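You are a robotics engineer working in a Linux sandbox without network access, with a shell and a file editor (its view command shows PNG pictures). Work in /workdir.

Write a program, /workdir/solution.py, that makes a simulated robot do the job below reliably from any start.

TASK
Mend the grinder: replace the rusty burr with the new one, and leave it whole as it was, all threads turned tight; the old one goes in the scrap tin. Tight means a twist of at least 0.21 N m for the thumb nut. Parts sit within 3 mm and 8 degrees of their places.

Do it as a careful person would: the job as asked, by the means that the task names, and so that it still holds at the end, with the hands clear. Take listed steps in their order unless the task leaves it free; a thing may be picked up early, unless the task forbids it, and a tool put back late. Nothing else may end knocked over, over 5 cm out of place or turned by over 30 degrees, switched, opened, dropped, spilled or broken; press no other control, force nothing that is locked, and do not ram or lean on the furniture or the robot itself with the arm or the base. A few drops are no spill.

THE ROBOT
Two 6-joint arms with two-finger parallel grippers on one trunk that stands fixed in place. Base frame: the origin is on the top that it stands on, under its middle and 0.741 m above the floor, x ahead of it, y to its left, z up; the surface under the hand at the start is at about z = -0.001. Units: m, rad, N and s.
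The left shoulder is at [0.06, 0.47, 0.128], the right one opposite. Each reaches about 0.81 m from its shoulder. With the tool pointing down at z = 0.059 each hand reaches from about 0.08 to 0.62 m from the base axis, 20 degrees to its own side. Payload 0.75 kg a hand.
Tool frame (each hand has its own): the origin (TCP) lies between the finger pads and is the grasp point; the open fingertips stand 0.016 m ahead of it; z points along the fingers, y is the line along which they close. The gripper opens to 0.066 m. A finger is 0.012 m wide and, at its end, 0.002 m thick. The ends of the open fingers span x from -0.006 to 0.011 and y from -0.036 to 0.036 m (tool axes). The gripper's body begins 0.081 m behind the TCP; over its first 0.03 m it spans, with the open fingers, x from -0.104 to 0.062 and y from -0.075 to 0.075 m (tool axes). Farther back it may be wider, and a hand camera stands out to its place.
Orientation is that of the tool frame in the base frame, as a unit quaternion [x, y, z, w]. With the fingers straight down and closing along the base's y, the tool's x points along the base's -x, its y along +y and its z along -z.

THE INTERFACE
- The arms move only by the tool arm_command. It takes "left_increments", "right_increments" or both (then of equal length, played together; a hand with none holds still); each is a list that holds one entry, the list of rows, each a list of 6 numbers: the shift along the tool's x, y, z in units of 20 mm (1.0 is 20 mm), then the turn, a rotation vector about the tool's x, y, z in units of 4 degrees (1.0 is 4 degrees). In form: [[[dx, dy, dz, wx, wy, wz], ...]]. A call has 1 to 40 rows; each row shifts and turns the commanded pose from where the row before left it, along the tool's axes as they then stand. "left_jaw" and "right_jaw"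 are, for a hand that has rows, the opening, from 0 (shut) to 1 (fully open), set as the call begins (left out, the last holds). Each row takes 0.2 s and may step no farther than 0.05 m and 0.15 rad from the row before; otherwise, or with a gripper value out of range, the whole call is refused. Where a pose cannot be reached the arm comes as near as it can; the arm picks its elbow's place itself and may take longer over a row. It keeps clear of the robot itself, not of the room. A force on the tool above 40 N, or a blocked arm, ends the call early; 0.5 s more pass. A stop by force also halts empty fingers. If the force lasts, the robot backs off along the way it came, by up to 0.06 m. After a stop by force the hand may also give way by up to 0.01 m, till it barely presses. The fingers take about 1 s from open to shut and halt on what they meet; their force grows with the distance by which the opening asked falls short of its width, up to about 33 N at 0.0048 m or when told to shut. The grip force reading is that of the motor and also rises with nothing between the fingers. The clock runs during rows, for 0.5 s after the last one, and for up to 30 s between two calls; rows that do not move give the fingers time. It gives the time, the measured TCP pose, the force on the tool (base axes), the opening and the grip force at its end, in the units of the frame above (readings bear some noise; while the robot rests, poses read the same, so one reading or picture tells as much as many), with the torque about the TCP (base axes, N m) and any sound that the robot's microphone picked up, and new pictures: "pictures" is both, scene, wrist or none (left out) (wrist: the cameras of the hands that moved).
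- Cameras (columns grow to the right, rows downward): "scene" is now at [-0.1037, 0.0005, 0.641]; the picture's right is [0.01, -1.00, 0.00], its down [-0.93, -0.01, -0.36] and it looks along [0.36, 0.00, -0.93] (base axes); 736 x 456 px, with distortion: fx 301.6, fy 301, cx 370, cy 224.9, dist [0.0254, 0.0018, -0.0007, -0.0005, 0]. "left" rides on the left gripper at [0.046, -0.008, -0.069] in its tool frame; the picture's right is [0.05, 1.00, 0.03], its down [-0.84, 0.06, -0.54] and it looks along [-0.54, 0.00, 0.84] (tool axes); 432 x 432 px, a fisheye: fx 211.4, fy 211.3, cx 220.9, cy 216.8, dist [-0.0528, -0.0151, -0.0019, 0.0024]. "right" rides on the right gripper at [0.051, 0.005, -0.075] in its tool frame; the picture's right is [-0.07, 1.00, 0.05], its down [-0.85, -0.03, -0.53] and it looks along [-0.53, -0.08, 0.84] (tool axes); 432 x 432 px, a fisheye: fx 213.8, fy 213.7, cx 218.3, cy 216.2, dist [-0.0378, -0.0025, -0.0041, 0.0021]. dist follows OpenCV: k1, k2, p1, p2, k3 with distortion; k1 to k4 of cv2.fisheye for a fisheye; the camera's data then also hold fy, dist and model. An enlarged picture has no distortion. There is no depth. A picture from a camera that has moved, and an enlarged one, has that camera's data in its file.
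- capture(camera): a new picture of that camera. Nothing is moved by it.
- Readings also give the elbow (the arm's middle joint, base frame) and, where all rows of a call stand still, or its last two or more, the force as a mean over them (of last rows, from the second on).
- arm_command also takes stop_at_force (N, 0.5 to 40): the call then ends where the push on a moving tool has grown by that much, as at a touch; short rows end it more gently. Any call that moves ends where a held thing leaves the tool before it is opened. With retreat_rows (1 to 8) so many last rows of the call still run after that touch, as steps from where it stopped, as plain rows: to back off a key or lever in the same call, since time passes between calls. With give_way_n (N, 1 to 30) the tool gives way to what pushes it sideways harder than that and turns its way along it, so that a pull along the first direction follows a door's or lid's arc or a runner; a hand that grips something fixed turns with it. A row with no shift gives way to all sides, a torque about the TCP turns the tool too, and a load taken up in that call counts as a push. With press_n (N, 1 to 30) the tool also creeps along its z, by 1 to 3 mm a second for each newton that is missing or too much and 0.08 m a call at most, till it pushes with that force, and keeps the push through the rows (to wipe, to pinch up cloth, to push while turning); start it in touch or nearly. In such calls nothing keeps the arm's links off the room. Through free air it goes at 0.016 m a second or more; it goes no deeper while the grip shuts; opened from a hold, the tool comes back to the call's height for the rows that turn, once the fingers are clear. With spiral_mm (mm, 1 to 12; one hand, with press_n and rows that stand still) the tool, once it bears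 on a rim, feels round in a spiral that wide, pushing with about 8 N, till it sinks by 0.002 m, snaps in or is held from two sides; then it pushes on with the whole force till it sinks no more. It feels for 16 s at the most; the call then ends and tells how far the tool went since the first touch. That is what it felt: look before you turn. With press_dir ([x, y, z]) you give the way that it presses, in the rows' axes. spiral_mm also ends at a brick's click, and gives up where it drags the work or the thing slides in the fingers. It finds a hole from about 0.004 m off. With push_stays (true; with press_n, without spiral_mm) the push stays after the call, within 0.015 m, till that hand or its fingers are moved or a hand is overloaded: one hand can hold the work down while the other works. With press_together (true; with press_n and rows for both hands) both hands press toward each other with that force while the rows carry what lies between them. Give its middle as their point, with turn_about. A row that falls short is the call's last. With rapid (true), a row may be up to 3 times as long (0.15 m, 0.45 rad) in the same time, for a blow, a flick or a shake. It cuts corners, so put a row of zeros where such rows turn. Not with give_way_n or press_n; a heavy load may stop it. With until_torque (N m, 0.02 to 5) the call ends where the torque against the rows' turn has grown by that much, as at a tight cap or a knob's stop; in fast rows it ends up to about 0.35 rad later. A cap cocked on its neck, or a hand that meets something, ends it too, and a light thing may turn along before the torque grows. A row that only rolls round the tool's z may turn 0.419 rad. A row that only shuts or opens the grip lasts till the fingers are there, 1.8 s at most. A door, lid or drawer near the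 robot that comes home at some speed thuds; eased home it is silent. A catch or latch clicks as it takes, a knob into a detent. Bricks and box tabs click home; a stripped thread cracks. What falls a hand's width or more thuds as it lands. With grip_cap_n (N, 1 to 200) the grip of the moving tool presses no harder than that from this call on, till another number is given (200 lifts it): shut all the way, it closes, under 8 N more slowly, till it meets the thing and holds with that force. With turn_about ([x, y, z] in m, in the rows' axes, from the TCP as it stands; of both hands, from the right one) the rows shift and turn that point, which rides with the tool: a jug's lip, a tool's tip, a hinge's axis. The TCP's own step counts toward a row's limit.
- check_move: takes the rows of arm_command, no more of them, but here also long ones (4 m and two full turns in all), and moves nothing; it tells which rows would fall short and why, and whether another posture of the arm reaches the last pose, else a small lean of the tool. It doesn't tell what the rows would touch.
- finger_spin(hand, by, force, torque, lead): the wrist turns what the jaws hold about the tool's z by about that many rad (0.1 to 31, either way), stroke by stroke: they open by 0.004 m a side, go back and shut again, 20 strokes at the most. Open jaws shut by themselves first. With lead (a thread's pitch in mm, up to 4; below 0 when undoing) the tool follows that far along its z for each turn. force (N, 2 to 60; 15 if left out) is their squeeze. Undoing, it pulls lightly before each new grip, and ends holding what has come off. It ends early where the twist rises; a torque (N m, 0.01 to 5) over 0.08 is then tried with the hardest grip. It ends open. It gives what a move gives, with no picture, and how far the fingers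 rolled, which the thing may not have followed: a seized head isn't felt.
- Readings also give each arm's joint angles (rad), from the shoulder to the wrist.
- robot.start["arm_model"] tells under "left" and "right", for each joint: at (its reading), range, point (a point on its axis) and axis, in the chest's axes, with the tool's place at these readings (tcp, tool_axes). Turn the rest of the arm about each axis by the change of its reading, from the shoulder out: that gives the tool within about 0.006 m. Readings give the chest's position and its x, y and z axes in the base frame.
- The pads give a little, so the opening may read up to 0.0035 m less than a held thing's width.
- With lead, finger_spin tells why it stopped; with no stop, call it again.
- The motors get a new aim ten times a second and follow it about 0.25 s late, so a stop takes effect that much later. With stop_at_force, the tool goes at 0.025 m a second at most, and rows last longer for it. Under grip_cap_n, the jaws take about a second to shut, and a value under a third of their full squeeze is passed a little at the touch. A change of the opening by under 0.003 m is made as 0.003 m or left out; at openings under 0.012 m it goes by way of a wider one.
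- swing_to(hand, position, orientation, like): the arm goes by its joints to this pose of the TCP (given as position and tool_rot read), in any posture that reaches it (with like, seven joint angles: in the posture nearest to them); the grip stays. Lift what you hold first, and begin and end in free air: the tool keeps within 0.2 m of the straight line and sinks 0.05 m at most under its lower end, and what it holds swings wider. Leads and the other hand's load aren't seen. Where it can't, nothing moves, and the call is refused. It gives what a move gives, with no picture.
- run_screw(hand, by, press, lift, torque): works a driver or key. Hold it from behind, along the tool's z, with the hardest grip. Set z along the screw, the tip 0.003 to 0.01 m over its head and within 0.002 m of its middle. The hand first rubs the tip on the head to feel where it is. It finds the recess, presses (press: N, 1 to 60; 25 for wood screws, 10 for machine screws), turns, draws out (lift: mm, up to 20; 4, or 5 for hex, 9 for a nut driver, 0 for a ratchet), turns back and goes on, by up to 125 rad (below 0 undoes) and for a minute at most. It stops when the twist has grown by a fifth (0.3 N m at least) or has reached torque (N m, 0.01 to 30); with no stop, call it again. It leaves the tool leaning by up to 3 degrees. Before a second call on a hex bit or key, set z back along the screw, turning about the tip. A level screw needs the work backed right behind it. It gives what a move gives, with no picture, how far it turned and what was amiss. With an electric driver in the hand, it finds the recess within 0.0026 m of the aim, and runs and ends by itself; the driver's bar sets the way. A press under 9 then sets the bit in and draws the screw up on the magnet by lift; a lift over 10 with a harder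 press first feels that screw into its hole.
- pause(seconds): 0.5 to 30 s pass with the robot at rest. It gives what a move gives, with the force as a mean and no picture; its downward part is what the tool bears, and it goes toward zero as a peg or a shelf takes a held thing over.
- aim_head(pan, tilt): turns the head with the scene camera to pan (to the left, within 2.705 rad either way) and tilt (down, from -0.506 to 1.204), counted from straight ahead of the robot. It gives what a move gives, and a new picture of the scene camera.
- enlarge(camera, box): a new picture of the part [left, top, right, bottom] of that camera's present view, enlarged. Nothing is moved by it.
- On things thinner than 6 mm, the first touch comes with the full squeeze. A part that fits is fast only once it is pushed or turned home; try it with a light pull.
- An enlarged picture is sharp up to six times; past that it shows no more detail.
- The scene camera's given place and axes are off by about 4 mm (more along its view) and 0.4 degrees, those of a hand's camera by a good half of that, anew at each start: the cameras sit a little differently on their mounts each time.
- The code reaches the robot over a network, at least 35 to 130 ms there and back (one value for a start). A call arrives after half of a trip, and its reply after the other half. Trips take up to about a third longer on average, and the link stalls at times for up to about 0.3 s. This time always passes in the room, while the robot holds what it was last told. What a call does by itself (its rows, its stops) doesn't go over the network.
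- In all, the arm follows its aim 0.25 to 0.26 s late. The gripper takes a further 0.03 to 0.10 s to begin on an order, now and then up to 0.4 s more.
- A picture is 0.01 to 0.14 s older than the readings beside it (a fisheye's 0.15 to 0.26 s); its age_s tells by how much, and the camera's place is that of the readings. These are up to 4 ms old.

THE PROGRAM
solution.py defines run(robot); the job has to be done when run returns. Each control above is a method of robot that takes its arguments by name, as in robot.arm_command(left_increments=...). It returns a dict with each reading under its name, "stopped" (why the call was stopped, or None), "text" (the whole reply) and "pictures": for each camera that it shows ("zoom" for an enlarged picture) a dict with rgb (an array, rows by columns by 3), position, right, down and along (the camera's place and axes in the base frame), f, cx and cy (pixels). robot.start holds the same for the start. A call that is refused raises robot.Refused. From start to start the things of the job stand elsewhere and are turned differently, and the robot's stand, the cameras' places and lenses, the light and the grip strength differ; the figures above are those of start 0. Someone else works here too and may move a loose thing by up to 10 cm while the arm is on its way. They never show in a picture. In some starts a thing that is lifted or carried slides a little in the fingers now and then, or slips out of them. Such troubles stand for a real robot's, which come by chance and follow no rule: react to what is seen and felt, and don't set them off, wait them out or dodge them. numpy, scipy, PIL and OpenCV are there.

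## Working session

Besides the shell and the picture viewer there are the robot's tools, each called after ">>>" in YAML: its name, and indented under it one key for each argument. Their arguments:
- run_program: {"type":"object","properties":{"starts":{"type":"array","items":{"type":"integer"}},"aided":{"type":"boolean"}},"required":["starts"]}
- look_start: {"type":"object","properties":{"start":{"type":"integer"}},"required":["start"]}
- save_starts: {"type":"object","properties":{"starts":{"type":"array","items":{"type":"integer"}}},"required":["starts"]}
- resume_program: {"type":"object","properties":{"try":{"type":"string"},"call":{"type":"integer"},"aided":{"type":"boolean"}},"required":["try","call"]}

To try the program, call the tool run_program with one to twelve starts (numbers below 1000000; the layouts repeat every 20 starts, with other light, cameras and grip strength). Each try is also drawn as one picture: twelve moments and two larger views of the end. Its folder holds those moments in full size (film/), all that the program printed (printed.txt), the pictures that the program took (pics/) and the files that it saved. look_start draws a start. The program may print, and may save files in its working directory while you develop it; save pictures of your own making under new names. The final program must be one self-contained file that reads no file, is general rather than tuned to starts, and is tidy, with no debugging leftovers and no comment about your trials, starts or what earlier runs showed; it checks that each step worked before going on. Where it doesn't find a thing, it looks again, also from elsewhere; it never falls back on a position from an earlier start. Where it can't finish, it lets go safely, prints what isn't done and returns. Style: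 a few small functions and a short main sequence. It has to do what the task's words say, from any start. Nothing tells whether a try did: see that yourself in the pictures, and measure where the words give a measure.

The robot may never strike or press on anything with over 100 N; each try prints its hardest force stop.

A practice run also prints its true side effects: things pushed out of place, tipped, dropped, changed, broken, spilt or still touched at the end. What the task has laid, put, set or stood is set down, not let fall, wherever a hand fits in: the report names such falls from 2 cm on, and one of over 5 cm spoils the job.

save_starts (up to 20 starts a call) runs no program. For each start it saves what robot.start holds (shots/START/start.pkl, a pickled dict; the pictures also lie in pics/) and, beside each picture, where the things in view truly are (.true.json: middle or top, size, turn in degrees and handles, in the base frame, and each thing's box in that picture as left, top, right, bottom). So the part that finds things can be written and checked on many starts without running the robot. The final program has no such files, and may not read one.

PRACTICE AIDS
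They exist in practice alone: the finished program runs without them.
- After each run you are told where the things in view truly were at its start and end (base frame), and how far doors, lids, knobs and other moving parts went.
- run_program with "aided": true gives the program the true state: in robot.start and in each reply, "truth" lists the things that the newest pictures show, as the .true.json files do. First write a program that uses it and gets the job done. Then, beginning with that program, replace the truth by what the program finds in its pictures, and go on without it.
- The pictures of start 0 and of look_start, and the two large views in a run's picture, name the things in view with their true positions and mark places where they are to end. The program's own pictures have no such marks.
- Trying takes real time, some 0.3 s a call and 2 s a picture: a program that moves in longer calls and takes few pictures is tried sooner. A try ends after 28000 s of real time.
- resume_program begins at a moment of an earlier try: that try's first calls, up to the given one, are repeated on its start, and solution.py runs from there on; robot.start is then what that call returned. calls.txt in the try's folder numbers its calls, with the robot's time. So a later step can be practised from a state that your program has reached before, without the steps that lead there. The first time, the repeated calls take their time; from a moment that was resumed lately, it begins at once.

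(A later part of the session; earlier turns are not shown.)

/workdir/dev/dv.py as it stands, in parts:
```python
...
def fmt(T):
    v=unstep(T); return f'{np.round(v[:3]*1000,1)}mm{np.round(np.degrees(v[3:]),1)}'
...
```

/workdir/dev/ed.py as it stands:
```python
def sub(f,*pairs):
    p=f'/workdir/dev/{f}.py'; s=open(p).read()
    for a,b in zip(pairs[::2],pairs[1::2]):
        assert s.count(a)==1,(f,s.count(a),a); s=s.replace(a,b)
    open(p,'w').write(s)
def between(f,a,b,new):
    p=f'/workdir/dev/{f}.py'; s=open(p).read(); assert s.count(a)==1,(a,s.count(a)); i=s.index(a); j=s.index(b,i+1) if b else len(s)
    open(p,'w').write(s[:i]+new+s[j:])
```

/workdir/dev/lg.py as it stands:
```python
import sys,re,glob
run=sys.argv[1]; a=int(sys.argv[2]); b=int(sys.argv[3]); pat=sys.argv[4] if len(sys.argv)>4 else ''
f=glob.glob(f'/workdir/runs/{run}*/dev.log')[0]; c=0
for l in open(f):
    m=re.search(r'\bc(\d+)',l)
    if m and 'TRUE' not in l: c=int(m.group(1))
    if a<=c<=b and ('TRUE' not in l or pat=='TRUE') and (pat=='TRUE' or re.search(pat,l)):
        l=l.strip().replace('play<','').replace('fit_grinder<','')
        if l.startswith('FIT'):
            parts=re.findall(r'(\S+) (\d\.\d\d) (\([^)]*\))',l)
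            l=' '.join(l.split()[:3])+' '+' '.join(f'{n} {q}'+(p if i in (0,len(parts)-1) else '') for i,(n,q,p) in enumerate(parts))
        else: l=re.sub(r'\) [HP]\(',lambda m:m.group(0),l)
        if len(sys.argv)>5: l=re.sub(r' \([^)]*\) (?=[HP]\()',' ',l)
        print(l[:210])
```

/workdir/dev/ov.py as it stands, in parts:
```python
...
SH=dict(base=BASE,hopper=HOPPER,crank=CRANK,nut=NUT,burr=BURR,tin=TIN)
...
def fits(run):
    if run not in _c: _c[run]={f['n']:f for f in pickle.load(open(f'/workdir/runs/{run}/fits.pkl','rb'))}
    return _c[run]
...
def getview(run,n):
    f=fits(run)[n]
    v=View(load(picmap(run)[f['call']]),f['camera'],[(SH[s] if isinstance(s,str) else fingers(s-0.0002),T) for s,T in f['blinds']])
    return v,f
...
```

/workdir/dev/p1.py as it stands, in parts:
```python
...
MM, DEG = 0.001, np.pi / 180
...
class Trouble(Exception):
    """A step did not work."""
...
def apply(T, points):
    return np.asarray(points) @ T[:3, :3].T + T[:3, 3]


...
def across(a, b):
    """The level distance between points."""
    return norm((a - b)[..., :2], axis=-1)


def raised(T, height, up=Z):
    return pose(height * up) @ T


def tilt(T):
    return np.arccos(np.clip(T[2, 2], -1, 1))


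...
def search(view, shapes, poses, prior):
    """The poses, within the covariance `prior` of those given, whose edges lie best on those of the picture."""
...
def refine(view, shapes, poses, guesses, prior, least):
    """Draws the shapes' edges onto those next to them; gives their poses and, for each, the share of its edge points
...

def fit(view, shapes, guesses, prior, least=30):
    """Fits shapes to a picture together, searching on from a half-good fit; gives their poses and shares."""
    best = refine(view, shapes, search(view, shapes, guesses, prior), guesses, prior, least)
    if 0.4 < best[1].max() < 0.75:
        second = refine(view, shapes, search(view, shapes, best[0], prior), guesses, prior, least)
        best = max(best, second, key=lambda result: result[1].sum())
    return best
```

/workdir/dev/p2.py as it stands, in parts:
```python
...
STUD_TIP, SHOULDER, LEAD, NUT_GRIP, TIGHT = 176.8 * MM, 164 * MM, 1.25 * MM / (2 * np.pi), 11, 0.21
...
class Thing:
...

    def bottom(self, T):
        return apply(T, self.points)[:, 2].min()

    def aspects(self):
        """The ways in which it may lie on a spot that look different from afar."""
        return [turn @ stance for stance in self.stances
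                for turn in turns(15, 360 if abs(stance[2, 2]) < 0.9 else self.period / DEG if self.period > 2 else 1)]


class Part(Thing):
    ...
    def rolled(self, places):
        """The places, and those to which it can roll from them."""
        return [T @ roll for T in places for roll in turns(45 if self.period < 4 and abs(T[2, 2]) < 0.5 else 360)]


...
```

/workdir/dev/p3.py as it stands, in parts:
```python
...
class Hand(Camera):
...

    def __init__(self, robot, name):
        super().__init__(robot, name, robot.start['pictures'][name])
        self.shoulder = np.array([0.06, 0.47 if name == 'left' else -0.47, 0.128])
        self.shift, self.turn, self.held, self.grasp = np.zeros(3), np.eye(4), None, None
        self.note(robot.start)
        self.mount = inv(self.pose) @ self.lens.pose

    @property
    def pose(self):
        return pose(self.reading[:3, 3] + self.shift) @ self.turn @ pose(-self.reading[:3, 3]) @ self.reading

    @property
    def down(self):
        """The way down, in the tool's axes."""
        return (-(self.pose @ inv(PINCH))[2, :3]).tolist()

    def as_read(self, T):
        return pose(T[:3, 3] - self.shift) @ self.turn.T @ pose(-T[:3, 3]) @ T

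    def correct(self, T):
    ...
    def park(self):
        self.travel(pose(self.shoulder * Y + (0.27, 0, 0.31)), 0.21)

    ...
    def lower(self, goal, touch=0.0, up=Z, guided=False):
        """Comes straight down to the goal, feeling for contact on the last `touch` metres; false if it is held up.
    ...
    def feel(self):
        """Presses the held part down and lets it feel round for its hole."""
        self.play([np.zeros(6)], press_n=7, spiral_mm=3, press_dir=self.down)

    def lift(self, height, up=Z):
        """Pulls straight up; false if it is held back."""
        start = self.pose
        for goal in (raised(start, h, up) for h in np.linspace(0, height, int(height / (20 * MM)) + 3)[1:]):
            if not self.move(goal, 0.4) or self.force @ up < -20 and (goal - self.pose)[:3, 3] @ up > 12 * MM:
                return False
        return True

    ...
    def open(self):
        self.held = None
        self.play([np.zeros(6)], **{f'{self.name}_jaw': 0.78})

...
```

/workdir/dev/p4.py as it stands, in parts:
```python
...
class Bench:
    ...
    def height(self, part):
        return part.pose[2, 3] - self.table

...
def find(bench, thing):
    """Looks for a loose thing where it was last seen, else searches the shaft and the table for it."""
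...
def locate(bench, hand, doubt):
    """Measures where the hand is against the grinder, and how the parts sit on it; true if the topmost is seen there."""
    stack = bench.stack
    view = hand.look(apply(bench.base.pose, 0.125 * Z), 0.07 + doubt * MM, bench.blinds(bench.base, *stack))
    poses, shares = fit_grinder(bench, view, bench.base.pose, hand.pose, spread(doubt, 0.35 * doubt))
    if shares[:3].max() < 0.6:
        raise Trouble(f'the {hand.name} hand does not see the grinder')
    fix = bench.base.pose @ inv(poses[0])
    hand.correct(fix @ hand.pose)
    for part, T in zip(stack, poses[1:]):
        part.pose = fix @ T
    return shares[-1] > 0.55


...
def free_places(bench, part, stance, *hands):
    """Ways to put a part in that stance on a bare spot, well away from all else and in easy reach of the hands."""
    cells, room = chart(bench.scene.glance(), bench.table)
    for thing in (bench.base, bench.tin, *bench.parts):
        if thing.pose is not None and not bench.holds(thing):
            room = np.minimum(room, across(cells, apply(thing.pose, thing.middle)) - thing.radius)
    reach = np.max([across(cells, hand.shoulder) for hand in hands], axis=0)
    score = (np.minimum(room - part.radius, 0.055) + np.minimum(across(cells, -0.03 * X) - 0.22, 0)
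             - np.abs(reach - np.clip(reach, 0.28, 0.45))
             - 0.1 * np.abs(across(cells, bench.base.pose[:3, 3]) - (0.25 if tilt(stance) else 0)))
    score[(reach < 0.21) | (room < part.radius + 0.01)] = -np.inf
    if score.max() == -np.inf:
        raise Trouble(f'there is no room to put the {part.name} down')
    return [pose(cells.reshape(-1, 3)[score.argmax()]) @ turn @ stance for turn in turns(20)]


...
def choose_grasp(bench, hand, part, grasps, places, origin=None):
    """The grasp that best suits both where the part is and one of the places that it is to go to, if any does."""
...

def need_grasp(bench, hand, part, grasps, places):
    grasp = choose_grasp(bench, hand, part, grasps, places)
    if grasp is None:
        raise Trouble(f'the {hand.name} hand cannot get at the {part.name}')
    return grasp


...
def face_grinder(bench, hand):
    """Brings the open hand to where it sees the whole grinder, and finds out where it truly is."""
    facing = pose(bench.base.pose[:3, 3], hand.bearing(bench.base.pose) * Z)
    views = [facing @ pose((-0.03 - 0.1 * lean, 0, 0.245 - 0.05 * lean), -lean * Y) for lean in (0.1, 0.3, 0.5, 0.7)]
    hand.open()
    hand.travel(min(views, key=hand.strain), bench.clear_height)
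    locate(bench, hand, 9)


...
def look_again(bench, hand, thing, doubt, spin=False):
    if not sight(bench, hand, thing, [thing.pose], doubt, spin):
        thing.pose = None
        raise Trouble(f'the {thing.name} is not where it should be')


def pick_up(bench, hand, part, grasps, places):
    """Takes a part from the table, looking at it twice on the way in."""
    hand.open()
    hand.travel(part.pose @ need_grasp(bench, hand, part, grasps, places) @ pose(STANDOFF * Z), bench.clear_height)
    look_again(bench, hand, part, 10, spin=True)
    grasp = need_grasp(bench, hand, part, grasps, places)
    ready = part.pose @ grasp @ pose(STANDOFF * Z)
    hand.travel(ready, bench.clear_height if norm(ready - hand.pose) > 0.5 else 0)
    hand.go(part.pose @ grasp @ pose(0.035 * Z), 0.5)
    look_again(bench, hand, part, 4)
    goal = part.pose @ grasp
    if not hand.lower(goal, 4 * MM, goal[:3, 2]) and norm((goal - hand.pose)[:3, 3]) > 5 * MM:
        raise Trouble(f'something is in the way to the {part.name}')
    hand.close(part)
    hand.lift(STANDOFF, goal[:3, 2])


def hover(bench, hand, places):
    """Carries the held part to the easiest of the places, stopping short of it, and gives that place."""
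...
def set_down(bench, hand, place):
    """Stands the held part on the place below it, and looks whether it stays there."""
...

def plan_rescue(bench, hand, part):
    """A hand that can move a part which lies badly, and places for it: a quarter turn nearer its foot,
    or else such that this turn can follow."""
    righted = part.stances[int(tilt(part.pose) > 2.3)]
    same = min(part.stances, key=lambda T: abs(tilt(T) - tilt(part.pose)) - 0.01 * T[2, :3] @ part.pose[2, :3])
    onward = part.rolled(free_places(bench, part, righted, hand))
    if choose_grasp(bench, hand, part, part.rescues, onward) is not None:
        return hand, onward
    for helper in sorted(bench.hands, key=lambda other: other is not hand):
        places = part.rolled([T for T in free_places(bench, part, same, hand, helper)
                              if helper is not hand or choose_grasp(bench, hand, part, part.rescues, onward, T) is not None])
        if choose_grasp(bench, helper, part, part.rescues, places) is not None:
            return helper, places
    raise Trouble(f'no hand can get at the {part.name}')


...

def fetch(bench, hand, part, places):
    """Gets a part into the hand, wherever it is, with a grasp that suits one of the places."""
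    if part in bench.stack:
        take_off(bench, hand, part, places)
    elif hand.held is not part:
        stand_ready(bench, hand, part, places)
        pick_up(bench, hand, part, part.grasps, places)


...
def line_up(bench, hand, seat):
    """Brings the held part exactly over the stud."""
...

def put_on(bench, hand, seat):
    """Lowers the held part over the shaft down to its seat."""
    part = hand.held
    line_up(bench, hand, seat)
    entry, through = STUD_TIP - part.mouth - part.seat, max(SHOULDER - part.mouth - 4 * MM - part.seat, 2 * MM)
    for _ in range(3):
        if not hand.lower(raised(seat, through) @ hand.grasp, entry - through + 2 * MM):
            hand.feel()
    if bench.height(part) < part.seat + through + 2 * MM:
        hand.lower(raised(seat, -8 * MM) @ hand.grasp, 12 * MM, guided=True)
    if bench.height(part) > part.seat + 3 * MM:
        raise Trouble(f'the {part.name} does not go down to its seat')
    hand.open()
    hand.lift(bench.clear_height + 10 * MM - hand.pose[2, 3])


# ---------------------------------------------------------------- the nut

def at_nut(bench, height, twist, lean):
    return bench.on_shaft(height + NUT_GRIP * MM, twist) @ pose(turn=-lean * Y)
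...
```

>>> run_program:
  starts: [3,6,18,20,21,22,24,25,27,32,35,37]

```text
start 3: the program ran to its end; ended at 953 s after 706 calls; force stops 0; side effects: none; picture: runs/024_start3/film.png
truly, at the start (base frame, m): new burr middle [0.193, -0.205, 0.02], turned 174.0 degrees; brass hopper middle [0.229, -0.115, 0.112], turned -84.0 degrees; grinder handle middle [0.232, -0.149, 0.168], turned -84.0 degrees; thumb nut middle [0.229, -0.115, 0.173], turned -70.0 degrees; rusty burr middle [0.229, -0.115, 0.095], turned -84.0 degrees; scrap tin top [0.197, 0.171, 0.002], turned -71.0 degrees; leaflet middle [0.493, -0.244, 0.131], turned -96.0 degrees; scrap tin middle [0.197, 0.171, 0.012], turned -71.0 degrees
truly, at the end (base frame, m): new burr middle [0.228, -0.115, 0.095], turned -174.0 degrees; brass hopper middle [0.229, -0.115, 0.112], turned -83.0 degrees; grinder handle middle [0.231, -0.148, 0.169], turned -86.0 degrees; thumb nut middle [0.229, -0.115, 0.172], turned -104.0 degrees; rusty burr middle [0.199, 0.161, 0.024], turned -79.0 degrees; scrap tin top [0.197, 0.171, 0.002], turned -71.0 degrees; leaflet middle [0.493, -0.244, 0.131], turned -96.0 degrees; scrap tin middle [0.197, 0.171, 0.012], turned -71.0 degrees
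[c405] Trouble: the hopper is not where it should be.
The grinder is mended.
real 1179s cpu 111s

start 6: the program ran to its end; ended at 925 s after 718 calls; force stops 0; side effects: none; picture: runs/024_start6/film.png
truly, at the start (base frame, m): new burr middle [0.298, -0.115, 0.02], turned -39.0 degrees; brass hopper middle [0.376, -0.045, 0.112], turned -95.0 degrees; grinder handle middle [0.373, -0.079, 0.167], turned -95.0 degrees; thumb nut middle [0.376, -0.045, 0.174], turned 126.0 degrees; rusty burr middle [0.376, -0.045, 0.095], turned -95.0 degrees; scrap tin top [0.35, 0.134, 0.002], turned -91.0 degrees; scrap tin middle [0.35, 0.134, 0.012], turned -91.0 degrees
truly, at the end (base frame, m): new burr middle [0.302, -0.195, 0.02], turned -33.0 degrees; brass hopper middle [0.276, -0.251, 0.037], turned -101.0 degrees; grinder handle middle [0.166, -0.099, 0.016], turned -80.0 degrees; thumb nut middle [0.404, -0.223, 0.007], turned -138.0 degrees; rusty burr middle [0.354, 0.131, 0.024], turned -78.0 degrees; scrap tin top [0.35, 0.134, 0.002], turned -91.0 degrees; leaflet middle [0.635, -0.378, 0.131], turned -85.0 degrees
[c555] Trouble: the new burr is not where it should be.
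[c694] Trouble: the left hand cannot get at the new burr.
[c702] Trouble: no hand can get at the new burr.
[c706] Trouble: no hand can get at the new burr.
[c710] Trouble: no hand can get at the new burr.
[c714] Trouble: no hand can get at the new burr.
[c718] Trouble: no hand can get at the new burr.
Not done: put on the new burr; put on the hopper; put on the crank; put on the thumb nut; tighten the thumb nut; check that the rusty burr is still in the scrap tin.
real 1130s cpu 162s

start 18: the program ran to its end; ended at 1480 s after 1159 calls; force stops 0; side effects: none; picture: runs/024_start18/film.png
truly, at the start (base frame, m): new burr middle [0.412, -0.168, 0.021], turned 45.0 degrees; brass hopper middle [0.348, -0.03, 0.113], turned -86.0 degrees; grinder handle middle [0.35, -0.064, 0.17], turned -86.0 degrees; thumb nut middle [0.348, -0.03, 0.172], turned -86.0 degrees; rusty burr middle [0.348, -0.03, 0.096], turned -86.0 degrees; scrap tin top [0.228, 0.162, 0.003], turned -125.0 degrees; leaflet middle [0.578, -0.178, 0.131], turned -95.0 degrees
truly, at the end (base frame, m): new burr middle [0.348, -0.03, 0.096], turned 5.0 degrees; brass hopper middle [0.349, -0.029, 0.113], turned -87.0 degrees; grinder handle middle [0.35, -0.063, 0.17], turned -88.0 degrees; thumb nut middle [0.348, -0.03, 0.172], turned -58.0 degrees; rusty burr middle [0.235, 0.151, 0.025], turned -80.0 degrees; scrap tin top [0.228, 0.162, 0.003], turned -125.0 degrees; scrap tin middle [0.228, 0.162, 0.013], turned -125.0 degrees
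[c568] Trouble: the new burr slipped out of the fingers.
The grinder is mended.
real 1586s cpu 86s

start 20: the program ran to its end; ended at 931 s after 708 calls; force stops 0; side effects: none; picture: runs/024_start20/film.png
truly, at the start (base frame, m): new burr middle [0.245, -0.106, 0.021], turned -53.0 degrees; brass hopper middle [0.181, 0.019, 0.113], turned -87.0 degrees; grinder handle middle [0.183, -0.014, 0.169], turned -87.0 degrees; thumb nut middle [0.181, 0.019, 0.173], turned 83.0 degrees; rusty burr middle [0.181, 0.019, 0.096], turned -87.0 degrees; scrap tin top [0.112, 0.29, 0.003], turned -56.0 degrees; scrap tin middle [0.112, 0.29, 0.013], turned -56.0 degrees; leaflet middle [0.478, -0.184, 0.132], turned -101.0 degrees
truly, at the end (base frame, m): new burr middle [0.181, 0.02, 0.096], turned 2.0 degrees; brass hopper middle [0.182, 0.018, 0.113], turned -89.0 degrees; grinder handle middle [0.182, -0.014, 0.17], turned -89.0 degrees; thumb nut middle [0.181, 0.019, 0.173], turned 73.0 degrees; rusty burr middle [0.112, 0.287, 0.025], turned -99.0 degrees; scrap tin top [0.112, 0.29, 0.003], turned -56.0 degrees; scrap tin middle [0.112, 0.29, 0.013], turned -56.0 degrees; leaflet middle [0.478, -0.184, 0.132], turned -101.0 degrees
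The grinder is mended.
real 1129s cpu 56s

start 21: the program ran to its end; ended at 935 s after 701 calls; force stops 0; side effects: none; picture: runs/024_start21/film.png
truly, at the start (base frame, m): new burr middle [0.084, -0.23, 0.022], turned 156.0 degrees; brass hopper middle [0.172, -0.098, 0.114], turned -90.0 degrees; grinder handle middle [0.172, -0.132, 0.17], turned -90.0 degrees; thumb nut middle [0.172, -0.098, 0.174], turned 143.0 degrees; rusty burr middle [0.172, -0.098, 0.097], turned -90.0 degrees; scrap tin top [0.118, 0.096, 0.004], turned -91.0 degrees; leaflet middle [0.401, -0.227, 0.133], turned -95.0 degrees
truly, at the end (base frame, m): new burr middle [0.172, -0.097, 0.097], turned 179.0 degrees; brass hopper middle [0.173, -0.099, 0.114], turned -92.0 degrees; grinder handle middle [0.171, -0.131, 0.171], turned -92.0 degrees; thumb nut middle [0.172, -0.098, 0.173], turned 25.0 degrees; rusty burr middle [0.119, 0.091, 0.026], turned -98.0 degrees; scrap tin top [0.118, 0.096, 0.004], turned -91.0 degrees; leaflet middle [0.401, -0.227, 0.133], turned -95.0 degrees
The grinder is mended.
real 1129s cpu 58s

start 22: the program ran to its end; ended at 945 s after 689 calls; force stops 0; side effects: none; picture: runs/024_start22/film.png
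truly, at the start (base frame, m): new burr middle [0.142, -0.187, 0.021], turned 61.0 degrees; brass hopper middle [0.168, -0.074, 0.113], turned -89.0 degrees; grinder handle middle [0.168, -0.107, 0.17], turned -89.0 degrees; thumb nut middle [0.168, -0.074, 0.172], turned -89.0 degrees; rusty burr middle [0.168, -0.074, 0.096], turned -89.0 degrees; scrap tin top [0.103, 0.155, 0.003], turned -85.0 degrees; leaflet middle [0.468, -0.273, 0.131], turned -93.0 degrees
truly, at the end (base frame, m): new burr middle [0.168, -0.074, 0.096], turned 91.0 degrees; brass hopper middle [0.168, -0.073, 0.113], turned -89.0 degrees; grinder handle middle [0.168, -0.107, 0.17], turned -90.0 degrees; thumb nut middle [0.168, -0.074, 0.172], turned 161.0 degrees; rusty burr middle [0.099, 0.153, 0.025], turned -83.0 degrees; scrap tin top [0.103, 0.155, 0.003], turned -85.0 degrees; leaflet middle [0.468, -0.273, 0.131], turned -93.0 degrees
The grinder is mended.
real 1125s cpu 56s

start 24: the program ran to its end; ended at 977 s after 696 calls; force stops 0; side effects: none; picture: runs/024_start24/film.png
truly, at the start (base frame, m): new burr middle [0.135, -0.167, 0.022], turned 141.0 degrees; brass hopper middle [0.216, -0.067, 0.114], turned -84.0 degrees; grinder handle middle [0.219, -0.101, 0.171], turned -84.0 degrees; thumb nut middle [0.216, -0.067, 0.173], turned -84.0 degrees; rusty burr middle [0.216, -0.067, 0.097], turned -84.0 degrees; scrap tin top [0.303, 0.194, 0.004], turned -121.0 degrees; leaflet middle [0.442, -0.202, 0.132], turned -79.0 degrees; scrap tin middle [0.303, 0.194, 0.014], turned -121.0 degrees
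truly, at the end (base frame, m): new burr middle [0.216, -0.067, 0.097], turned 95.0 degrees; brass hopper middle [0.216, -0.066, 0.114], turned -86.0 degrees; grinder handle middle [0.218, -0.101, 0.171], turned -87.0 degrees; thumb nut middle [0.216, -0.067, 0.173], turned 122.0 degrees; rusty burr middle [0.311, 0.182, 0.026], turned -61.0 degrees; scrap tin top [0.303, 0.194, 0.004], turned -121.0 degrees; leaflet middle [0.442, -0.202, 0.132], turned -79.0 degrees; scrap tin middle [0.303, 0.194, 0.014], turned -121.0 degrees
The grinder is mended.
real 1156s cpu 58s

start 25: the program ran to its end; ended at 941 s after 725 calls; force stops 0; side effects: none; picture: runs/024_start25/film.png
truly, at the start (base frame, m): new burr middle [0.24, -0.139, 0.018], turned -174.0 degrees; brass hopper middle [0.18, -0.082, 0.11], turned -89.0 degrees; grinder handle middle [0.18, -0.116, 0.167], turned -89.0 degrees; thumb nut middle [0.18, -0.082, 0.169], turned -89.0 degrees; rusty burr middle [0.18, -0.082, 0.093], turned -89.0 degrees; scrap tin top [0.079, 0.203, 0.0], turned -53.0 degrees; leaflet middle [0.479, -0.264, 0.128], turned -90.0 degrees
truly, at the end (base frame, m): new burr middle [0.18, -0.082, 0.093], turned -89.0 degrees; brass hopper middle [0.181, -0.082, 0.11], turned -90.0 degrees; grinder handle middle [0.18, -0.115, 0.167], turned -90.0 degrees; thumb nut middle [0.18, -0.082, 0.169], turned 162.0 degrees; rusty burr middle [0.083, 0.2, 0.022], turned -97.0 degrees; scrap tin top [0.079, 0.203, 0.0], turned -53.0 degrees; leaflet middle [0.479, -0.264, 0.128], turned -90.0 degrees
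The grinder is mended.
real 1158s cpu 66s

start 27: the program ran to its end; ended at 851 s after 680 calls; force stops 0; side effects: none; picture: runs/024_start27/film.png
truly, at the start (base frame, m): new burr middle [0.223, -0.089, 0.013], turned -138.0 degrees; brass hopper middle [0.331, -0.108, 0.105], turned -86.0 degrees; grinder handle middle [0.333, -0.142, 0.16], turned -86.0 degrees; thumb nut middle [0.331, -0.108, 0.166], turned 179.0 degrees; rusty burr middle [0.331, -0.108, 0.088], turned -86.0 degrees; scrap tin top [0.234, 0.152, -0.005], turned -93.0 degrees; leaflet middle [0.544, -0.388, 0.123], turned -98.0 degrees
truly, at the end (base frame, m): new burr middle [0.331, -0.107, 0.088], turned 95.0 degrees; brass hopper middle [0.331, -0.107, 0.105], turned -86.0 degrees; grinder handle middle [0.332, -0.141, 0.162], turned -88.0 degrees; thumb nut middle [0.331, -0.108, 0.164], turned 121.0 degrees; rusty burr middle [0.243, 0.149, 0.017], turned -59.0 degrees; scrap tin top [0.234, 0.152, -0.005], turned -93.0 degrees; leaflet middle [0.544, -0.388, 0.123], turned -98.0 degrees
The grinder is mended.
real 1014s cpu 52s

start 32: the program ran to its end; ended at 1903 s after 1530 calls; force stops 0; side effects: none; picture: runs/024_start32/film.png
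truly, at the start (base frame, m): new burr middle [0.068, -0.196, 0.012], turned 13.0 degrees; brass hopper middle [0.149, 0.002, 0.104], turned -87.0 degrees; grinder handle middle [0.15, -0.031, 0.161], turned -87.0 degrees; thumb nut middle [0.149, 0.002, 0.164], turned -87.0 degrees; rusty burr middle [0.149, 0.002, 0.087], turned -87.0 degrees; scrap tin top [0.183, 0.158, -0.006], turned -96.0 degrees; leaflet middle [0.434, -0.321, 0.123], turned -98.0 degrees; scrap tin middle [0.183, 0.158, 0.004], turned -96.0 degrees
truly, at the end (base frame, m): new burr middle [0.149, 0.002, 0.087], turned 3.0 degrees; brass hopper middle [0.149, 0.003, 0.104], turned -87.0 degrees; grinder handle middle [0.15, -0.033, 0.158], turned -87.0 degrees; thumb nut middle [0.131, 0.011, 0.116], turned -47.0 degrees; rusty burr middle [0.184, 0.151, 0.016], turned -79.0 degrees; scrap tin top [0.183, 0.158, -0.006], turned -96.0 degrees; leaflet middle [0.434, -0.321, 0.123], turned -98.0 degrees; scrap tin middle [0.183, 0.158, 0.004], turned -96.0 degrees
[c485] Trouble: the crank is not where it should be.
[c764] Trouble: the thumb nut is nowhere to be seen.
[c892] Trouble: the thumb nut is nowhere to be seen.
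[c1018] Trouble: the thumb nut is nowhere to be seen.
[c1147] Trouble: the thumb nut is nowhere to be seen.
[c1274] Trouble: the thumb nut is nowhere to be seen.
[c1402] Trouble: the thumb nut is nowhere to be seen.
[c1530] Trouble: the thumb nut is nowhere to be seen.
Not done: tighten the thumb nut; check that the rusty burr is still in the scrap tin.
real 2295s cpu 548s

start 35: the program ran to its end; ended at 973 s after 694 calls; force stops 0; side effects: none; picture: runs/024_start35/film.png
truly, at the start (base frame, m): new burr middle [0.103, -0.165, 0.018], turned 84.0 degrees; brass hopper middle [0.169, -0.015, 0.11], turned -95.0 degrees; grinder handle middle [0.167, -0.049, 0.165], turned -95.0 degrees; thumb nut middle [0.169, -0.015, 0.171], turned -28.0 degrees; rusty burr middle [0.169, -0.015, 0.093], turned -95.0 degrees; scrap tin top [0.302, 0.177, 0.0], turned -49.0 degrees; leaflet middle [0.388, -0.177, 0.128], turned -101.0 degrees; scrap tin middle [0.302, 0.177, 0.01], turned -49.0 degrees
truly, at the end (base frame, m): new burr middle [0.17, -0.015, 0.093], turned 84.0 degrees; brass hopper middle [0.17, -0.014, 0.11], turned -96.0 degrees; grinder handle middle [0.166, -0.048, 0.167], turned -97.0 degrees; thumb nut middle [0.169, -0.015, 0.169], turned -25.0 degrees; rusty burr middle [0.308, 0.17, 0.022], turned -60.0 degrees; scrap tin top [0.302, 0.177, 0.0], turned -49.0 degrees; leaflet middle [0.388, -0.177, 0.128], turned -101.0 degrees; scrap tin middle [0.302, 0.177, 0.01], turned -49.0 degrees
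[c389] Trouble: the hopper is not where it should be.
The grinder is mended.
real 1203s cpu 126s

start 37: the program ran to its end; ended at 1456 s after 1144 calls; force stops 0; side effects: none; picture: runs/024_start37/film.png
truly, at the start (base frame, m): new burr middle [0.08, -0.076, 0.022], turned -77.0 degrees; brass hopper middle [0.147, 0.036, 0.114], turned -83.0 degrees; grinder handle middle [0.15, 0.003, 0.171], turned -83.0 degrees; thumb nut middle [0.147, 0.036, 0.173], turned -83.0 degrees; rusty burr middle [0.147, 0.036, 0.097], turned -83.0 degrees; scrap tin top [0.111, 0.21, 0.004], turned -82.0 degrees; leaflet middle [0.375, -0.223, 0.132], turned -83.0 degrees; scrap tin middle [0.111, 0.21, 0.014], turned -82.0 degrees
truly, at the end (base frame, m): new burr middle [0.146, 0.036, 0.097], turned -84.0 degrees; brass hopper middle [0.147, 0.037, 0.114], turned -84.0 degrees; grinder handle middle [0.15, 0.003, 0.171], turned -85.0 degrees; thumb nut middle [0.147, 0.036, 0.173], turned -27.0 degrees; rusty burr middle [0.114, 0.207, 0.026], turned -77.0 degrees; scrap tin top [0.111, 0.21, 0.004], turned -82.0 degrees; leaflet middle [0.375, -0.223, 0.132], turned -83.0 degrees; scrap tin middle [0.111, 0.21, 0.014], turned -82.0 degrees
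[c16] Trouble: the right hand does not see the grinder.
[c691] Trouble: the crank is not where it should be.
The grinder is mended.
real 1605s cpu 119s
```

```bash
cd /workdir && python3 dev/lg.py 024_start6 548 704 'FIT|TROUBLE' s | awk '$5>0.58 || /TROUBLE/' | cut -c1-120 | awk '{k=$2; if(c[k]++<2) print}'; echo; python3 dev/lg.py 024_start32 590 642 '' s | grep -v "sight<find<tight" | cut -c1-170 | tail -42; python3 dev/lg.py 024_start37 14 26 'FIT' s
```

```text
FIT155 c551 sight<look_again<pick_up burr 0.78(0.5,-0.8,1.7|h-0.2 t-0.8,0.0)
FIT156 c551 sight<look_again<pick_up burr 0.70(-0.1,-1.0,2.0|h-2.4 t-0.8,0.4)
TROUBLE c555 the new burr is not where it should be
FIT171 c564 sight<find<mount burr 0.58(1.2,0.1,-0.0|h-0.2 t0.5,0.2)
FIT231 c604 sight<find<mount burr 0.77(0.8,0.4,0.1|h9.5 t-0.2,1.1)
FIT232 c604 sight<find<mount burr 0.78(0.9,-0.0,0.2|h-19.2 t-0.1,1.0)
FIT286 c644 sight<find<mount burr 0.59(-6.2,0.6,-2.0|h-3.0 t4.0,13.3)
FIT315 c669 sight<find<mount burr 0.59(4.0,-0.6,1.2|h-10.8 t0.3,0.4)
FIT316 c669 sight<find<mount burr 0.62(3.3,-2.7,1.2|h8.2 t0.4,-0.1)
FIT339 c694 sight<look_again<pick_up burr 0.76(20.2,-23.1,2.8|h1.2 t-1.1,-1.4)
FIT340 c694 sight<look_again<pick_up burr 0.73(5.9,-29.9,2.9|h-8.2 t-1.5,-0.7)
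FIT342 c699 sight<find<mount burr 0.80(-3.4,2.9,-0.3|h-0.6 t-0.3,0.8)
TROUBLE c702 no hand can get at the new burr
FIT343 c703 sight<find<mount burr 0.83(0.0,-0.1,-0.2|h-0.1 t0.0,-0.0)

c603 t788 r move<go P(0.4,0.4,192.0|h-134.8 t0.5,0.4) F[ 0 -3  0] M0.00 w28.0
c604 t789 r rest<look<see_held P(0.3,0.2,191.9|h-134.8 t0.6,0.3) F[ 0 -3  0] M0.02 w28.0
FIT192 c605 see_held<line_up<put_on nut 0.69(0.5,-0.3,-0.3|h0.6 t0.1,-0.5)
c606 t790 r move<settle P(-1.0,1.1,189.6|h-135.1 t0.3,0.1) F[2 7 2] M0.03 w28.0
c607 t790 r move<settle P(2.6,-0.2,188.7|h-135.1 t1.1,0.6) F[-2 -3 -6] M0.01 w28.0
c608 t791 r move<settle P(0.3,-1.0,193.6|h-135.1 t1.0,0.0) F[ 0 -2 -5] M0.06 w28.0
c609 t792 r move<settle P(-0.3,0.7,195.0|h-135.0 t0.5,0.3) F[ 1 -2 -4] M0.00 w28.0
c610 t793 r move<lower P(-2.8,0.8,194.2|h-135.1 t-0.3,-0.1) F[ 4 12  2] M0.04 w28.0
c611 t794 r move<lower P(0.8,-0.8,190.9|h-134.9 t0.0,-0.1) F[ 0  3 -3] M-0.05 w28.0
c612 t795 r move<lower P(-0.1,-0.7,190.9|h-134.9 t-0.3,-0.3) F[2 8 2] M0.03 w28.0
c613 t796 r move<lower P(-0.6,-0.4,189.1|h-135.1 t-0.4,-0.3) F[3 9 2] M0.01 w28.0
c614 t796 r move<lower P(-0.4,-0.2,186.3|h-134.9 t-0.5,-0.3) F[2 9 4] M0.00 w28.0
c615 t797 r move<lower P(0.5,-0.3,182.7|h-135.0 t-0.4,-0.2) F[2 9 2] M0.01 w28.0
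c616 t798 r move<lower P(-0.0,-0.1,182.7|h-135.0 t-0.5,-0.3) F[3 7 3] M0.03 w28.0
c617 t799 r move<lower P(0.3,-0.3,180.6|h-135.0 t-0.5,-0.1) F[1 7 3] M0.03 w28.0
c618 t800 r move<lower P(-0.1,0.8,180.6|h-134.9 t-0.8,-0.2) F[1 6 3] M0.03 w28.0
c619 t800 r move<lower P(0.1,0.7,177.8|h-135.0 t-0.8,-0.3) F[2 7 3] M0.00 w28.0
c620 t801 r move<lower P(-0.9,1.1,177.3|h-135.4 t-1.1,-0.5) F[0 7 7] M0.06 w28.0
c621 t802 r move<lower P(-0.9,1.1,177.3|h-135.2 t-1.2,-0.7) F[2 9 7] M0.03 w28.0
c622 t803 r move<lower P(-0.9,1.1,177.2|h-135.0 t-1.4,-0.8) F[ 4 10  9] M0.02 w28.0
c623 t804 r move<lower P(-0.8,0.9,177.3|h-135.0 t-1.3,-1.1) F[ 3 10 10] M0.04 w28.0
c624 t818 r feel<put_on P(-6.1,-14.0,171.9|h-135.7 t-1.1,-1.3) F[-1 -4 -2] M-0.05 w28.0 stopped in row 1 (right hand): it sank and bears again, or is held fro
c625 t819 r move<lower P(-6.0,-13.9,171.9|h-135.7 t-1.1,-1.3) F[0 3 1] M0.00 w28.0
c626 t820 r move<lower P(-6.3,-13.9,172.0|h-135.8 t-1.2,-1.3) F[1 1 4] M0.03 w28.0
c627 t821 r move<lower P(-7.1,-13.5,171.6|h-135.8 t-1.4,-1.4) F[0 1 4] M0.06 w28.0
c628 t821 r move<lower P(-8.2,-13.4,171.7|h-135.7 t-1.6,-1.6) F[1 3 9] M-0.01 w28.0
c629 t822 r open<put_on H(-7.0,-13.6,183.8|h179.0 t-0.4,-26.1) F[0 2 4] M0.02 w51.0
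c630 t823 r move<lift H(-5.1,-14.6,184.6|h179.0 t-0.1,-25.5) F[-2 -8 -4] M-0.02 w51.0
c631 t825 r move<lift H(-7.3,-13.1,196.0|h179.2 t-0.4,-25.4) F[-1 -3 -5] M-0.01 w51.0
c632 t826 r move<lift H(-6.7,-12.4,204.6|h179.0 t-0.5,-25.5) F[ 0  1 -5] M-0.01 w51.0
c633 t827 r rest<look<locate H(-6.8,-12.4,204.8|h179.0 t-0.5,-25.5) F[ 0  0 -5] M-0.05 w51.0
FIT193 c634 locate<confirm base 0.89(-0.3,-0.5,-1.0|h-0.1 t-0.2,0.1) burr 0.58 hopper 0.78 crank 0.89(-0.3,0.0,-0.8|h-0.1 t1.1,8.5)
c635 t828 r move<go H(-6.6,-12.9,224.8|h179.3 t-0.7,-25.5) F[ 0  1 -5] M-0.03 w51.0
c636 t834 r move<go H(480.7,95.1,305.1|h86.6 t2.8,0.3) F[-5  1 -6] M-0.01 w51.0
c637 t835 r move<go H(477.7,99.9,311.8|h87.2 t0.2,0.3) F[-4  0 -6] M0.05 w51.0
FIT194 c638 sight<find<mount nut 0.35(-6.6,4.9,0.2|h-0.0 t0.3,-1.3)
FIT195 c640 sight<find<mount nut 0.00(0.0,0.0,0.0|h0.0 t0.0,0.0)
FIT196 c640 sight<find<mount nut 0.00(-0.0,0.0,0.0|h-0.0 t0.0,0.0)
FIT197 c641 sight<find<mount nut 0.00(0.0,0.0,0.0|h0.0 t0.0,0.0)
FIT198 c641 sight<find<mount nut 0.00(-0.0,0.0,0.0|h-0.0 t0.0,0.0)
FIT199 c642 sight<find<mount nut 0.00(0.0,0.0,0.0|h0.0 t0.0,0.0)
FIT200 c642 sight<find<mount nut 0.00(0.0,0.0,0.0|h-0.0 t0.0,0.0)
FIT19 c16 locate<face_grinder base 0.53(44.8,17.4,-8.8|h0.9 t0.9,-6.2) burr 0.40 hopper 0.43 crank 0.61 nut 0.79(30.5,3.8,-10.3|h2.0 t-1.6,-6.3)
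FIT20 c23 locate<face_grinder base 0.48(43.5,16.6,-7.5|h1.4 t0.4,-6.1) burr 0.83 hopper 0.71 crank 0.44 nut 0.82(29.8,4.1,-10.5|h2.0 t-2.3,-5.4)
```

```bash
cd /workdir/dev && export OMP_NUM_THREADS=1; cat > t14.py <<'E'
from ov import *
import collections
D=collections.defaultdict(list)
for r in sorted(glob.glob('/workdir/runs/'+sys.argv[1]+'_start*')):
    r=os.path.basename(r)
    for n,f in fits(r).items():
        if 'locate' in f['who']: D[f['who'].split('<')[-1],len(f['names'])].append((f['shares'].mean(),f['shares'].round(2),r[4:],n))
for k in sorted(D):
    v=sorted(D[k],key=lambda x:x[0]); A=np.array([x[1] for x in v]); print(k,len(v),'min',A.min(0),'med',np.median(A,0).round(2),[(round(x[0],2),x[2][5:],x[3]) for x in v[:2]])
E
python3 t14.py 024 | sed 's/np.float64//g'; grep -c "feel<" ../runs/02[14]*/dev.log | grep -v ":0"
```

```text
('confirm', 2) 23 min [0.83 0.76] med [0.92 0.86] [((0.82), '6', 110), ((0.83), '35', 98)]
('confirm', 3) 23 min [0.84 0.41 0.81] med [0.9  0.79 0.96] [((0.76), '35', 34), ((0.79), '35', 241)]
('confirm', 4) 24 min [0.77 0.58 0.75 0.82] med [0.89 0.82 0.98 0.88] [((0.78), '32', 193), ((0.82), '35', 30)]
('confirm', 5) 258 min [0.69 0.23 0.79 0.6  0.78] med [0.89 0.77 0.95 0.81 0.9 ] [((0.74), '21', 22), ((0.75), '21', 24)]
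('face_grinder', 2) 12 min [0.82 0.71] med [0.89 0.84] [((0.77), '6', 109), ((0.82), '35', 97)]
('face_grinder', 3) 12 min [0.81 0.69 0.93] med [0.88 0.84 0.96] [((0.82), '35', 33), ((0.86), '18', 45)]
('face_grinder', 4) 12 min [0.81 0.81 0.94 0.77] med [0.87 0.87 0.96 0.85] [((0.86), '6', 41), ((0.86), '18', 41)]
('face_grinder', 5) 23 min [0.48 0.4  0.43 0.44 0.79] med [0.87 0.86 0.94 0.79 0.87] [((0.55), '37', 19), ((0.66), '37', 20)]
('line_up', 1) 11 min [0.86] med [0.92] [((0.86), '21', 149), ((0.89), '18', 236)]
('line_up', 2) 11 min [0.84 0.62] med [0.87 0.88] [((0.77), '25', 197), ((0.8), '35', 239)]
('line_up', 3) 11 min [0.84 0.57 0.9 ] med [0.89 0.67 0.94] [((0.8), '37', 194), ((0.81), '22', 168)]
('line_up', 4) 11 min [0.82 0.73 0.87 0.68] med [0.86 0.9  0.94 0.84] [((0.83), '27', 174), ((0.85), '18', 264)]
../runs/021_start1/dev.log:1
../runs/021_start10/dev.log:1
../runs/021_start13/dev.log:1
../runs/021_start17/dev.log:1
../runs/021_start19/dev.log:1
../runs/021_start8/dev.log:4
../runs/021_start9/dev.log:2
../runs/024_start18/dev.log:1
../runs/024_start20/dev.log:1
../runs/024_start21/dev.log:1
../runs/024_start22/dev.log:1
../runs/024_start24/dev.log:1
../runs/024_start25/dev.log:1
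../runs/024_start32/dev.log:1
../runs/024_start35/dev.log:1
../runs/024_start37/dev.log:1
```

```bash
cd /workdir; for r in runs/02[14]_start*; do grep -v "TRUE" $r/dev.log | awk -v r=${r#runs/0} '/see_held<line_up/ && /FIT/{p=$4} /feel</{split(prev,a,"P\\("); split($0,b,"P\\("); sub(/ M.*/,"",a[2]); sub(/ M.* w[0-9.]*/,"",b[2]); sub(/stopped in row 1 .right hand.:/,"",b[2]); print r,$1,p,a[2]," => ",substr(b[2],1,75)} {prev=$0}'; done | sed 's/_start/s/'
```

```text
21s1 c565 nut -0.0,0.2,176.6|h-135.0 t-0.2,-0.1) F[-1  3 13]  =>  1.2,-0.3,171.9|h-135.1 t-0.1,-0.0) F[0 3 3]  it sank and bears again, or is
21s10 c587 nut -0.2,-0.0,177.3|h-45.0 t-0.6,1.0) F[ 2 10 11]  =>  1.0,0.2,172.5|h-45.7 t-0.6,1.2) F[-1  0  1]  it sank and bears again, or is
21s13 c565 nut -0.3,0.3,176.2|h-134.9 t0.6,-0.8) F[ 2  6 11]  =>  0.6,-1.4,171.1|h-134.8 t-0.6,-2.0) F[3 4 6]  it sank and bears again, or is
21s17 c600 nut -0.1,-0.7,177.3|h-135.0 t0.2,-0.3) F[ 1  5 11]  =>  -0.1,-1.1,172.3|h-135.3 t-0.0,-0.6) F[2 6 7]  it sank and bears again, or i
21s19 c473 crank -0.4,0.1,160.8|h-0.1 t0.1,0.2) F[ 3  5 10]  =>  -0.4,-0.1,152.6|h-0.1 t0.2,0.6) F[-2 -2 -1]  it sank and bears again, or is
21s8 c686 burr -0.2,0.4,176.6|h179.7 t0.2,0.1) F[6 8 9]  =>  2.7,-0.4,149.8|h179.7 t0.5,-0.4) F[ 0  0 -1]  it sank and bears again, or i
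21s8 c759 hopper -0.2,0.1,120.8|h0.1 t0.2,0.6) F[5 7 8]  =>  2.8,-3.5,105.1|h-0.7 t-0.4,0.7) F[-2 -2 -3]  it sank and bears again, or is
21s8 c824 crank -0.5,0.6,176.6|h-0.0 t-0.2,0.2) F[ 6 10  9]  =>  3.3,-1.9,160.7|h-0.2 t-0.7,-0.3) F[-4 -6 -3]  it sank and bears again, or i
21s8 c911 nut -0.4,0.5,176.5|h134.8 t0.5,-1.5) F[-2 -3 11]  =>  -2.3,1.7,172.1|h134.9 t0.4,-1.3) F[2 5 6]  it sank and bears again, or is h
21s9 c520 crank 0.3,0.5,160.8|h-0.5 t-0.1,0.0) F[ 2  4 12]  =>  0.5,0.2,153.3|h-0.4 t0.2,0.4) F[ 0 -1  1]  it sank and bears again, or is h
21s9 c569 nut 0.2,0.2,176.0|h-90.1 t0.2,0.1) F[ 4  5 10]  =>  0.9,-0.1,171.8|h-90.4 t-0.1,0.3) F[0 1 4]  it sank and bears again, or is h
24s18 c866 nut 0.1,0.2,177.4|h0.1 t0.1,0.4) F[ 6 10 12]  =>  1.2,-0.6,172.9|h0.5 t0.2,0.5) F[-4 -4 -6]  it sank and bears again, or is h
24s20 c606 nut -0.8,0.6,177.3|h0.1 t-0.4,0.7) F[ 3 11 14]  =>  0.8,-1.6,171.8|h0.3 t-0.9,0.3) F[1 7 3]  it sank and bears again, or is hel
24s21 c600 nut -0.3,0.2,177.3|h-134.9 t-0.2,-0.3) F[ 1  5 12]  =>  1.0,-1.1,172.3|h-134.5 t-1.3,-1.3) F[0 0 0]  it sank and bears again, or is
24s22 c589 nut 0.5,0.1,176.5|h-135.3 t-0.3,-0.3) F[ 1  2 12]  =>  1.6,-0.4,172.4|h-135.4 t-0.6,-0.1) F[1 3 3]  it sank and bears again, or is
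24s24 c600 nut -0.7,-0.1,176.8|h-179.9 t-0.6,-1.3) F[ 3 11 10]  =>  1.4,-1.1,172.0|h-179.6 t-1.2,-1.9) F[ 0 -1  1]  it sank and bears again, or
24s25 c625 nut -0.4,-0.1,177.7|h-135.0 t-1.2,-0.9) F[ 2  9 12]  =>  1.4,0.9,172.7|h-135.2 t-1.0,-0.8) F[0 2 4]  it sank and bears again, or is 
24s32 c624 nut -0.8,0.9,177.3|h-135.0 t-1.3,-1.1) F[ 3 10 10]  =>  -6.1,-14.0,171.9|h-135.7 t-1.1,-1.3) F[-1 -4 -2]  it sank and bears again, 
24s35 c601 nut -1.0,-0.1,177.7|h0.1 t-0.1,0.2) F[ 0  3 11]  =>  1.9,-1.3,172.8|h-0.3 t-0.4,1.0) F[ 0  0 -1]  it sank and bears again, or is
24s37 c835 nut -0.1,-0.2,177.6|h135.2 t0.0,0.2) F[ 0  2 11]  =>  1.0,-1.3,172.3|h135.5 t0.5,-1.1) F[2 3 5]  it sank and bears again, or is h
```

```bash
cd /workdir/dev && export OMP_NUM_THREADS=1; python3 - <<'E'
from ed import *
between('p1','def fit(view',None,'''def fit(view, shapes, guesses, prior, least=30):
    """Fits shapes to a picture together, searching on while the first fits half well; gives their poses and shares."""
    best = guesses, np.zeros(len(shapes))
    while best[1][0] < 0.75:
        poses, shares = refine(view, shapes, search(view, shapes, best[0], prior), guesses, prior, least)
        if shares[0] < max(best[1][0] + 0.01, 0.4):
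            return max(best, (poses, shares), key=lambda result: result[1].sum())
        best = poses, shares
    return best
''')
between('p4','def plan_rescue','def fetch','''def rescues(bench, hand, part):
    """What may help with a part that lies badly, best first: which hand moves which part to which places."""
    righted = part.rolled(free_places(bench, part, part.stances[int(tilt(part.pose) > 2.3)], hand))
    yield hand, part, righted
    same = min(part.stances, key=lambda T: abs(tilt(T) - tilt(part.pose)) - 0.01 * T[2, :3] @ part.pose[2, :3])
    yield hand, part, part.rolled([T for T in free_places(bench, part, same, hand)
                                   if choose_grasp(bench, hand, part, part.rescues, righted, T) is not None])
    for other in (bench.new, bench.hopper, bench.crank, bench.nut):
        if other not in (part, *bench.stack) and other.pose is not None and part.gap(other) < 0.05:
            yield hand, other, free_places(bench, other, other.stances[0], hand, bench.right)
    helper = bench.left if hand is bench.right else bench.right
    yield helper, part, part.rolled(free_places(bench, part, same, hand, helper))


def stand_ready(bench, hand, part, places):
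    """Gets a loose part on its foot, where the hand can take it to one of the places."""
    for _ in range(7):
        if tilt(part.pose) < 0.5 and choose_grasp(bench, hand, part, part.grasps, places) is not None:
            return
        for helper, piece, spots in rescues(bench, hand, part):
            if choose_grasp(bench, helper, piece, piece.rescues, spots) is not None:
                pick_up(bench, helper, piece, piece.rescues, spots)
                set_down(bench, helper, hover(bench, helper, spots))
                helper.park()
                find(bench, piece)
                break
        else:
            break
    raise Trouble(f'no hand can get at the {part.name}')


''')
sub('p2','''    def aspects(self):''','''    def gap(self, other):
        return across(self.centre, other.centre) - self.radius - other.radius

    def aspects(self):''','''    def bottom(self''','''    @property
    def centre(self):
        return apply(self.pose, self.middle)

    def bottom(self''')
sub('p4','across(cells, apply(thing.pose, thing.middle))','across(cells, thing.centre)','if shares[:3].max() < 0.6:','if shares[0] < 0.6:',
'''    look_again(bench, hand, part, 10, spin=True)
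    grasp = need_grasp(bench, hand, part, grasps, places)
''','''    centre = part.centre  # as the scene camera tells it, like the places of the things round it
    look_again(bench, hand, part, 10, spin=True)
    grasp = need_grasp(bench, hand, part, grasps, places, pose(centre - part.centre) @ part.pose)
''','''def need_grasp(bench, hand, part, grasps, places):
    grasp = choose_grasp(bench, hand, part, grasps, places)
''','''def need_grasp(bench, hand, part, *choices):
    grasp = choose_grasp(bench, hand, part, *choices)
''','locate(bench, hand, 9)','locate(bench, hand, 11)')
between('p4','def put_on','# ---------------------------------------------------------------- the nut','''def put_on(bench, hand, seat):
    """Lowers the held part over the shaft down to its seat."""
    part = hand.held
    line_up(bench, hand, seat)
    entry, through = STUD_TIP - part.mouth - part.seat, max(SHOULDER - part.mouth - 4 * MM - part.seat, 2 * MM)
    for _ in range(3):
        if not hand.lower(raised(seat, through) @ hand.grasp, entry - through + 2 * MM):
            hand.feel()
        if across(part.pose[:3, 3], seat[:3, 3]) > 8 * MM:
            raise Trouble(f'the {part.name} has slid off the shaft')
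    if bench.height(part) < part.seat + through + 2 * MM:
        hand.lower(raised(seat, -8 * MM) @ hand.grasp, 12 * MM, guided=True)
    if bench.height(part) > part.seat + 3 * MM:
        raise Trouble(f'the {part.name} does not go down to its seat')
    hand.open()
    hand.lift(bench.clear_height + 10 * MM - hand.pose[2, 3])


''')
E
cat > t5.py <<'E'
from ov import *
for a in sys.argv[1:]:
    if '_' in a: run=a; continue
    v,f=getview(run,int(a)); sh=[SH[s] for s in f['names']]; g=f['guesses']; t=time.time()
    for k in (1,1.5):
        p,s=fit(v,sh,g,f['prior']*k,110 if len(sh)==1 and f['names'][0]!='base' else 30); print(run,a,s.round(2),fmt(inv(f['guesses'][0])@p[0]),f'{time.time()-t:.1f}s')
E
python3 t5.py 024_start37 19 20 021_start17 19
```

```text
024_start37 19 [0.89 0.81 0.76 0.69 0.79] [40.7 16.3 -9.4]mm[ 0.5 -4.9  1.9] 1.0s
024_start37 19 [0.91 0.81 0.95 0.66 0.8 ] [40.6 16.4 -9.3]mm[ 0.5 -4.8  1.9] 1.9s
024_start37 20 [0.89 0.84 0.76 0.71 0.83] [40.4 16.4 -9. ]mm[ 0.4 -4.9  2. ] 0.9s
024_start37 20 [0.89 0.8  0.91 0.69 0.8 ] [40.3 16.4 -8.9]mm[ 0.5 -4.8  2. ] 1.8s
021_start17 19 [0.88 0.87 0.87 0.71 0.87] [ 41.1  10.7 -10.2]mm[ 1.  -5.5  1.3] 0.9s
021_start17 19 [0.88 0.85 0.87 0.72 0.87] [ 41.2  10.7 -10.2]mm[ 1.  -5.5  1.3] 1.8s
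```

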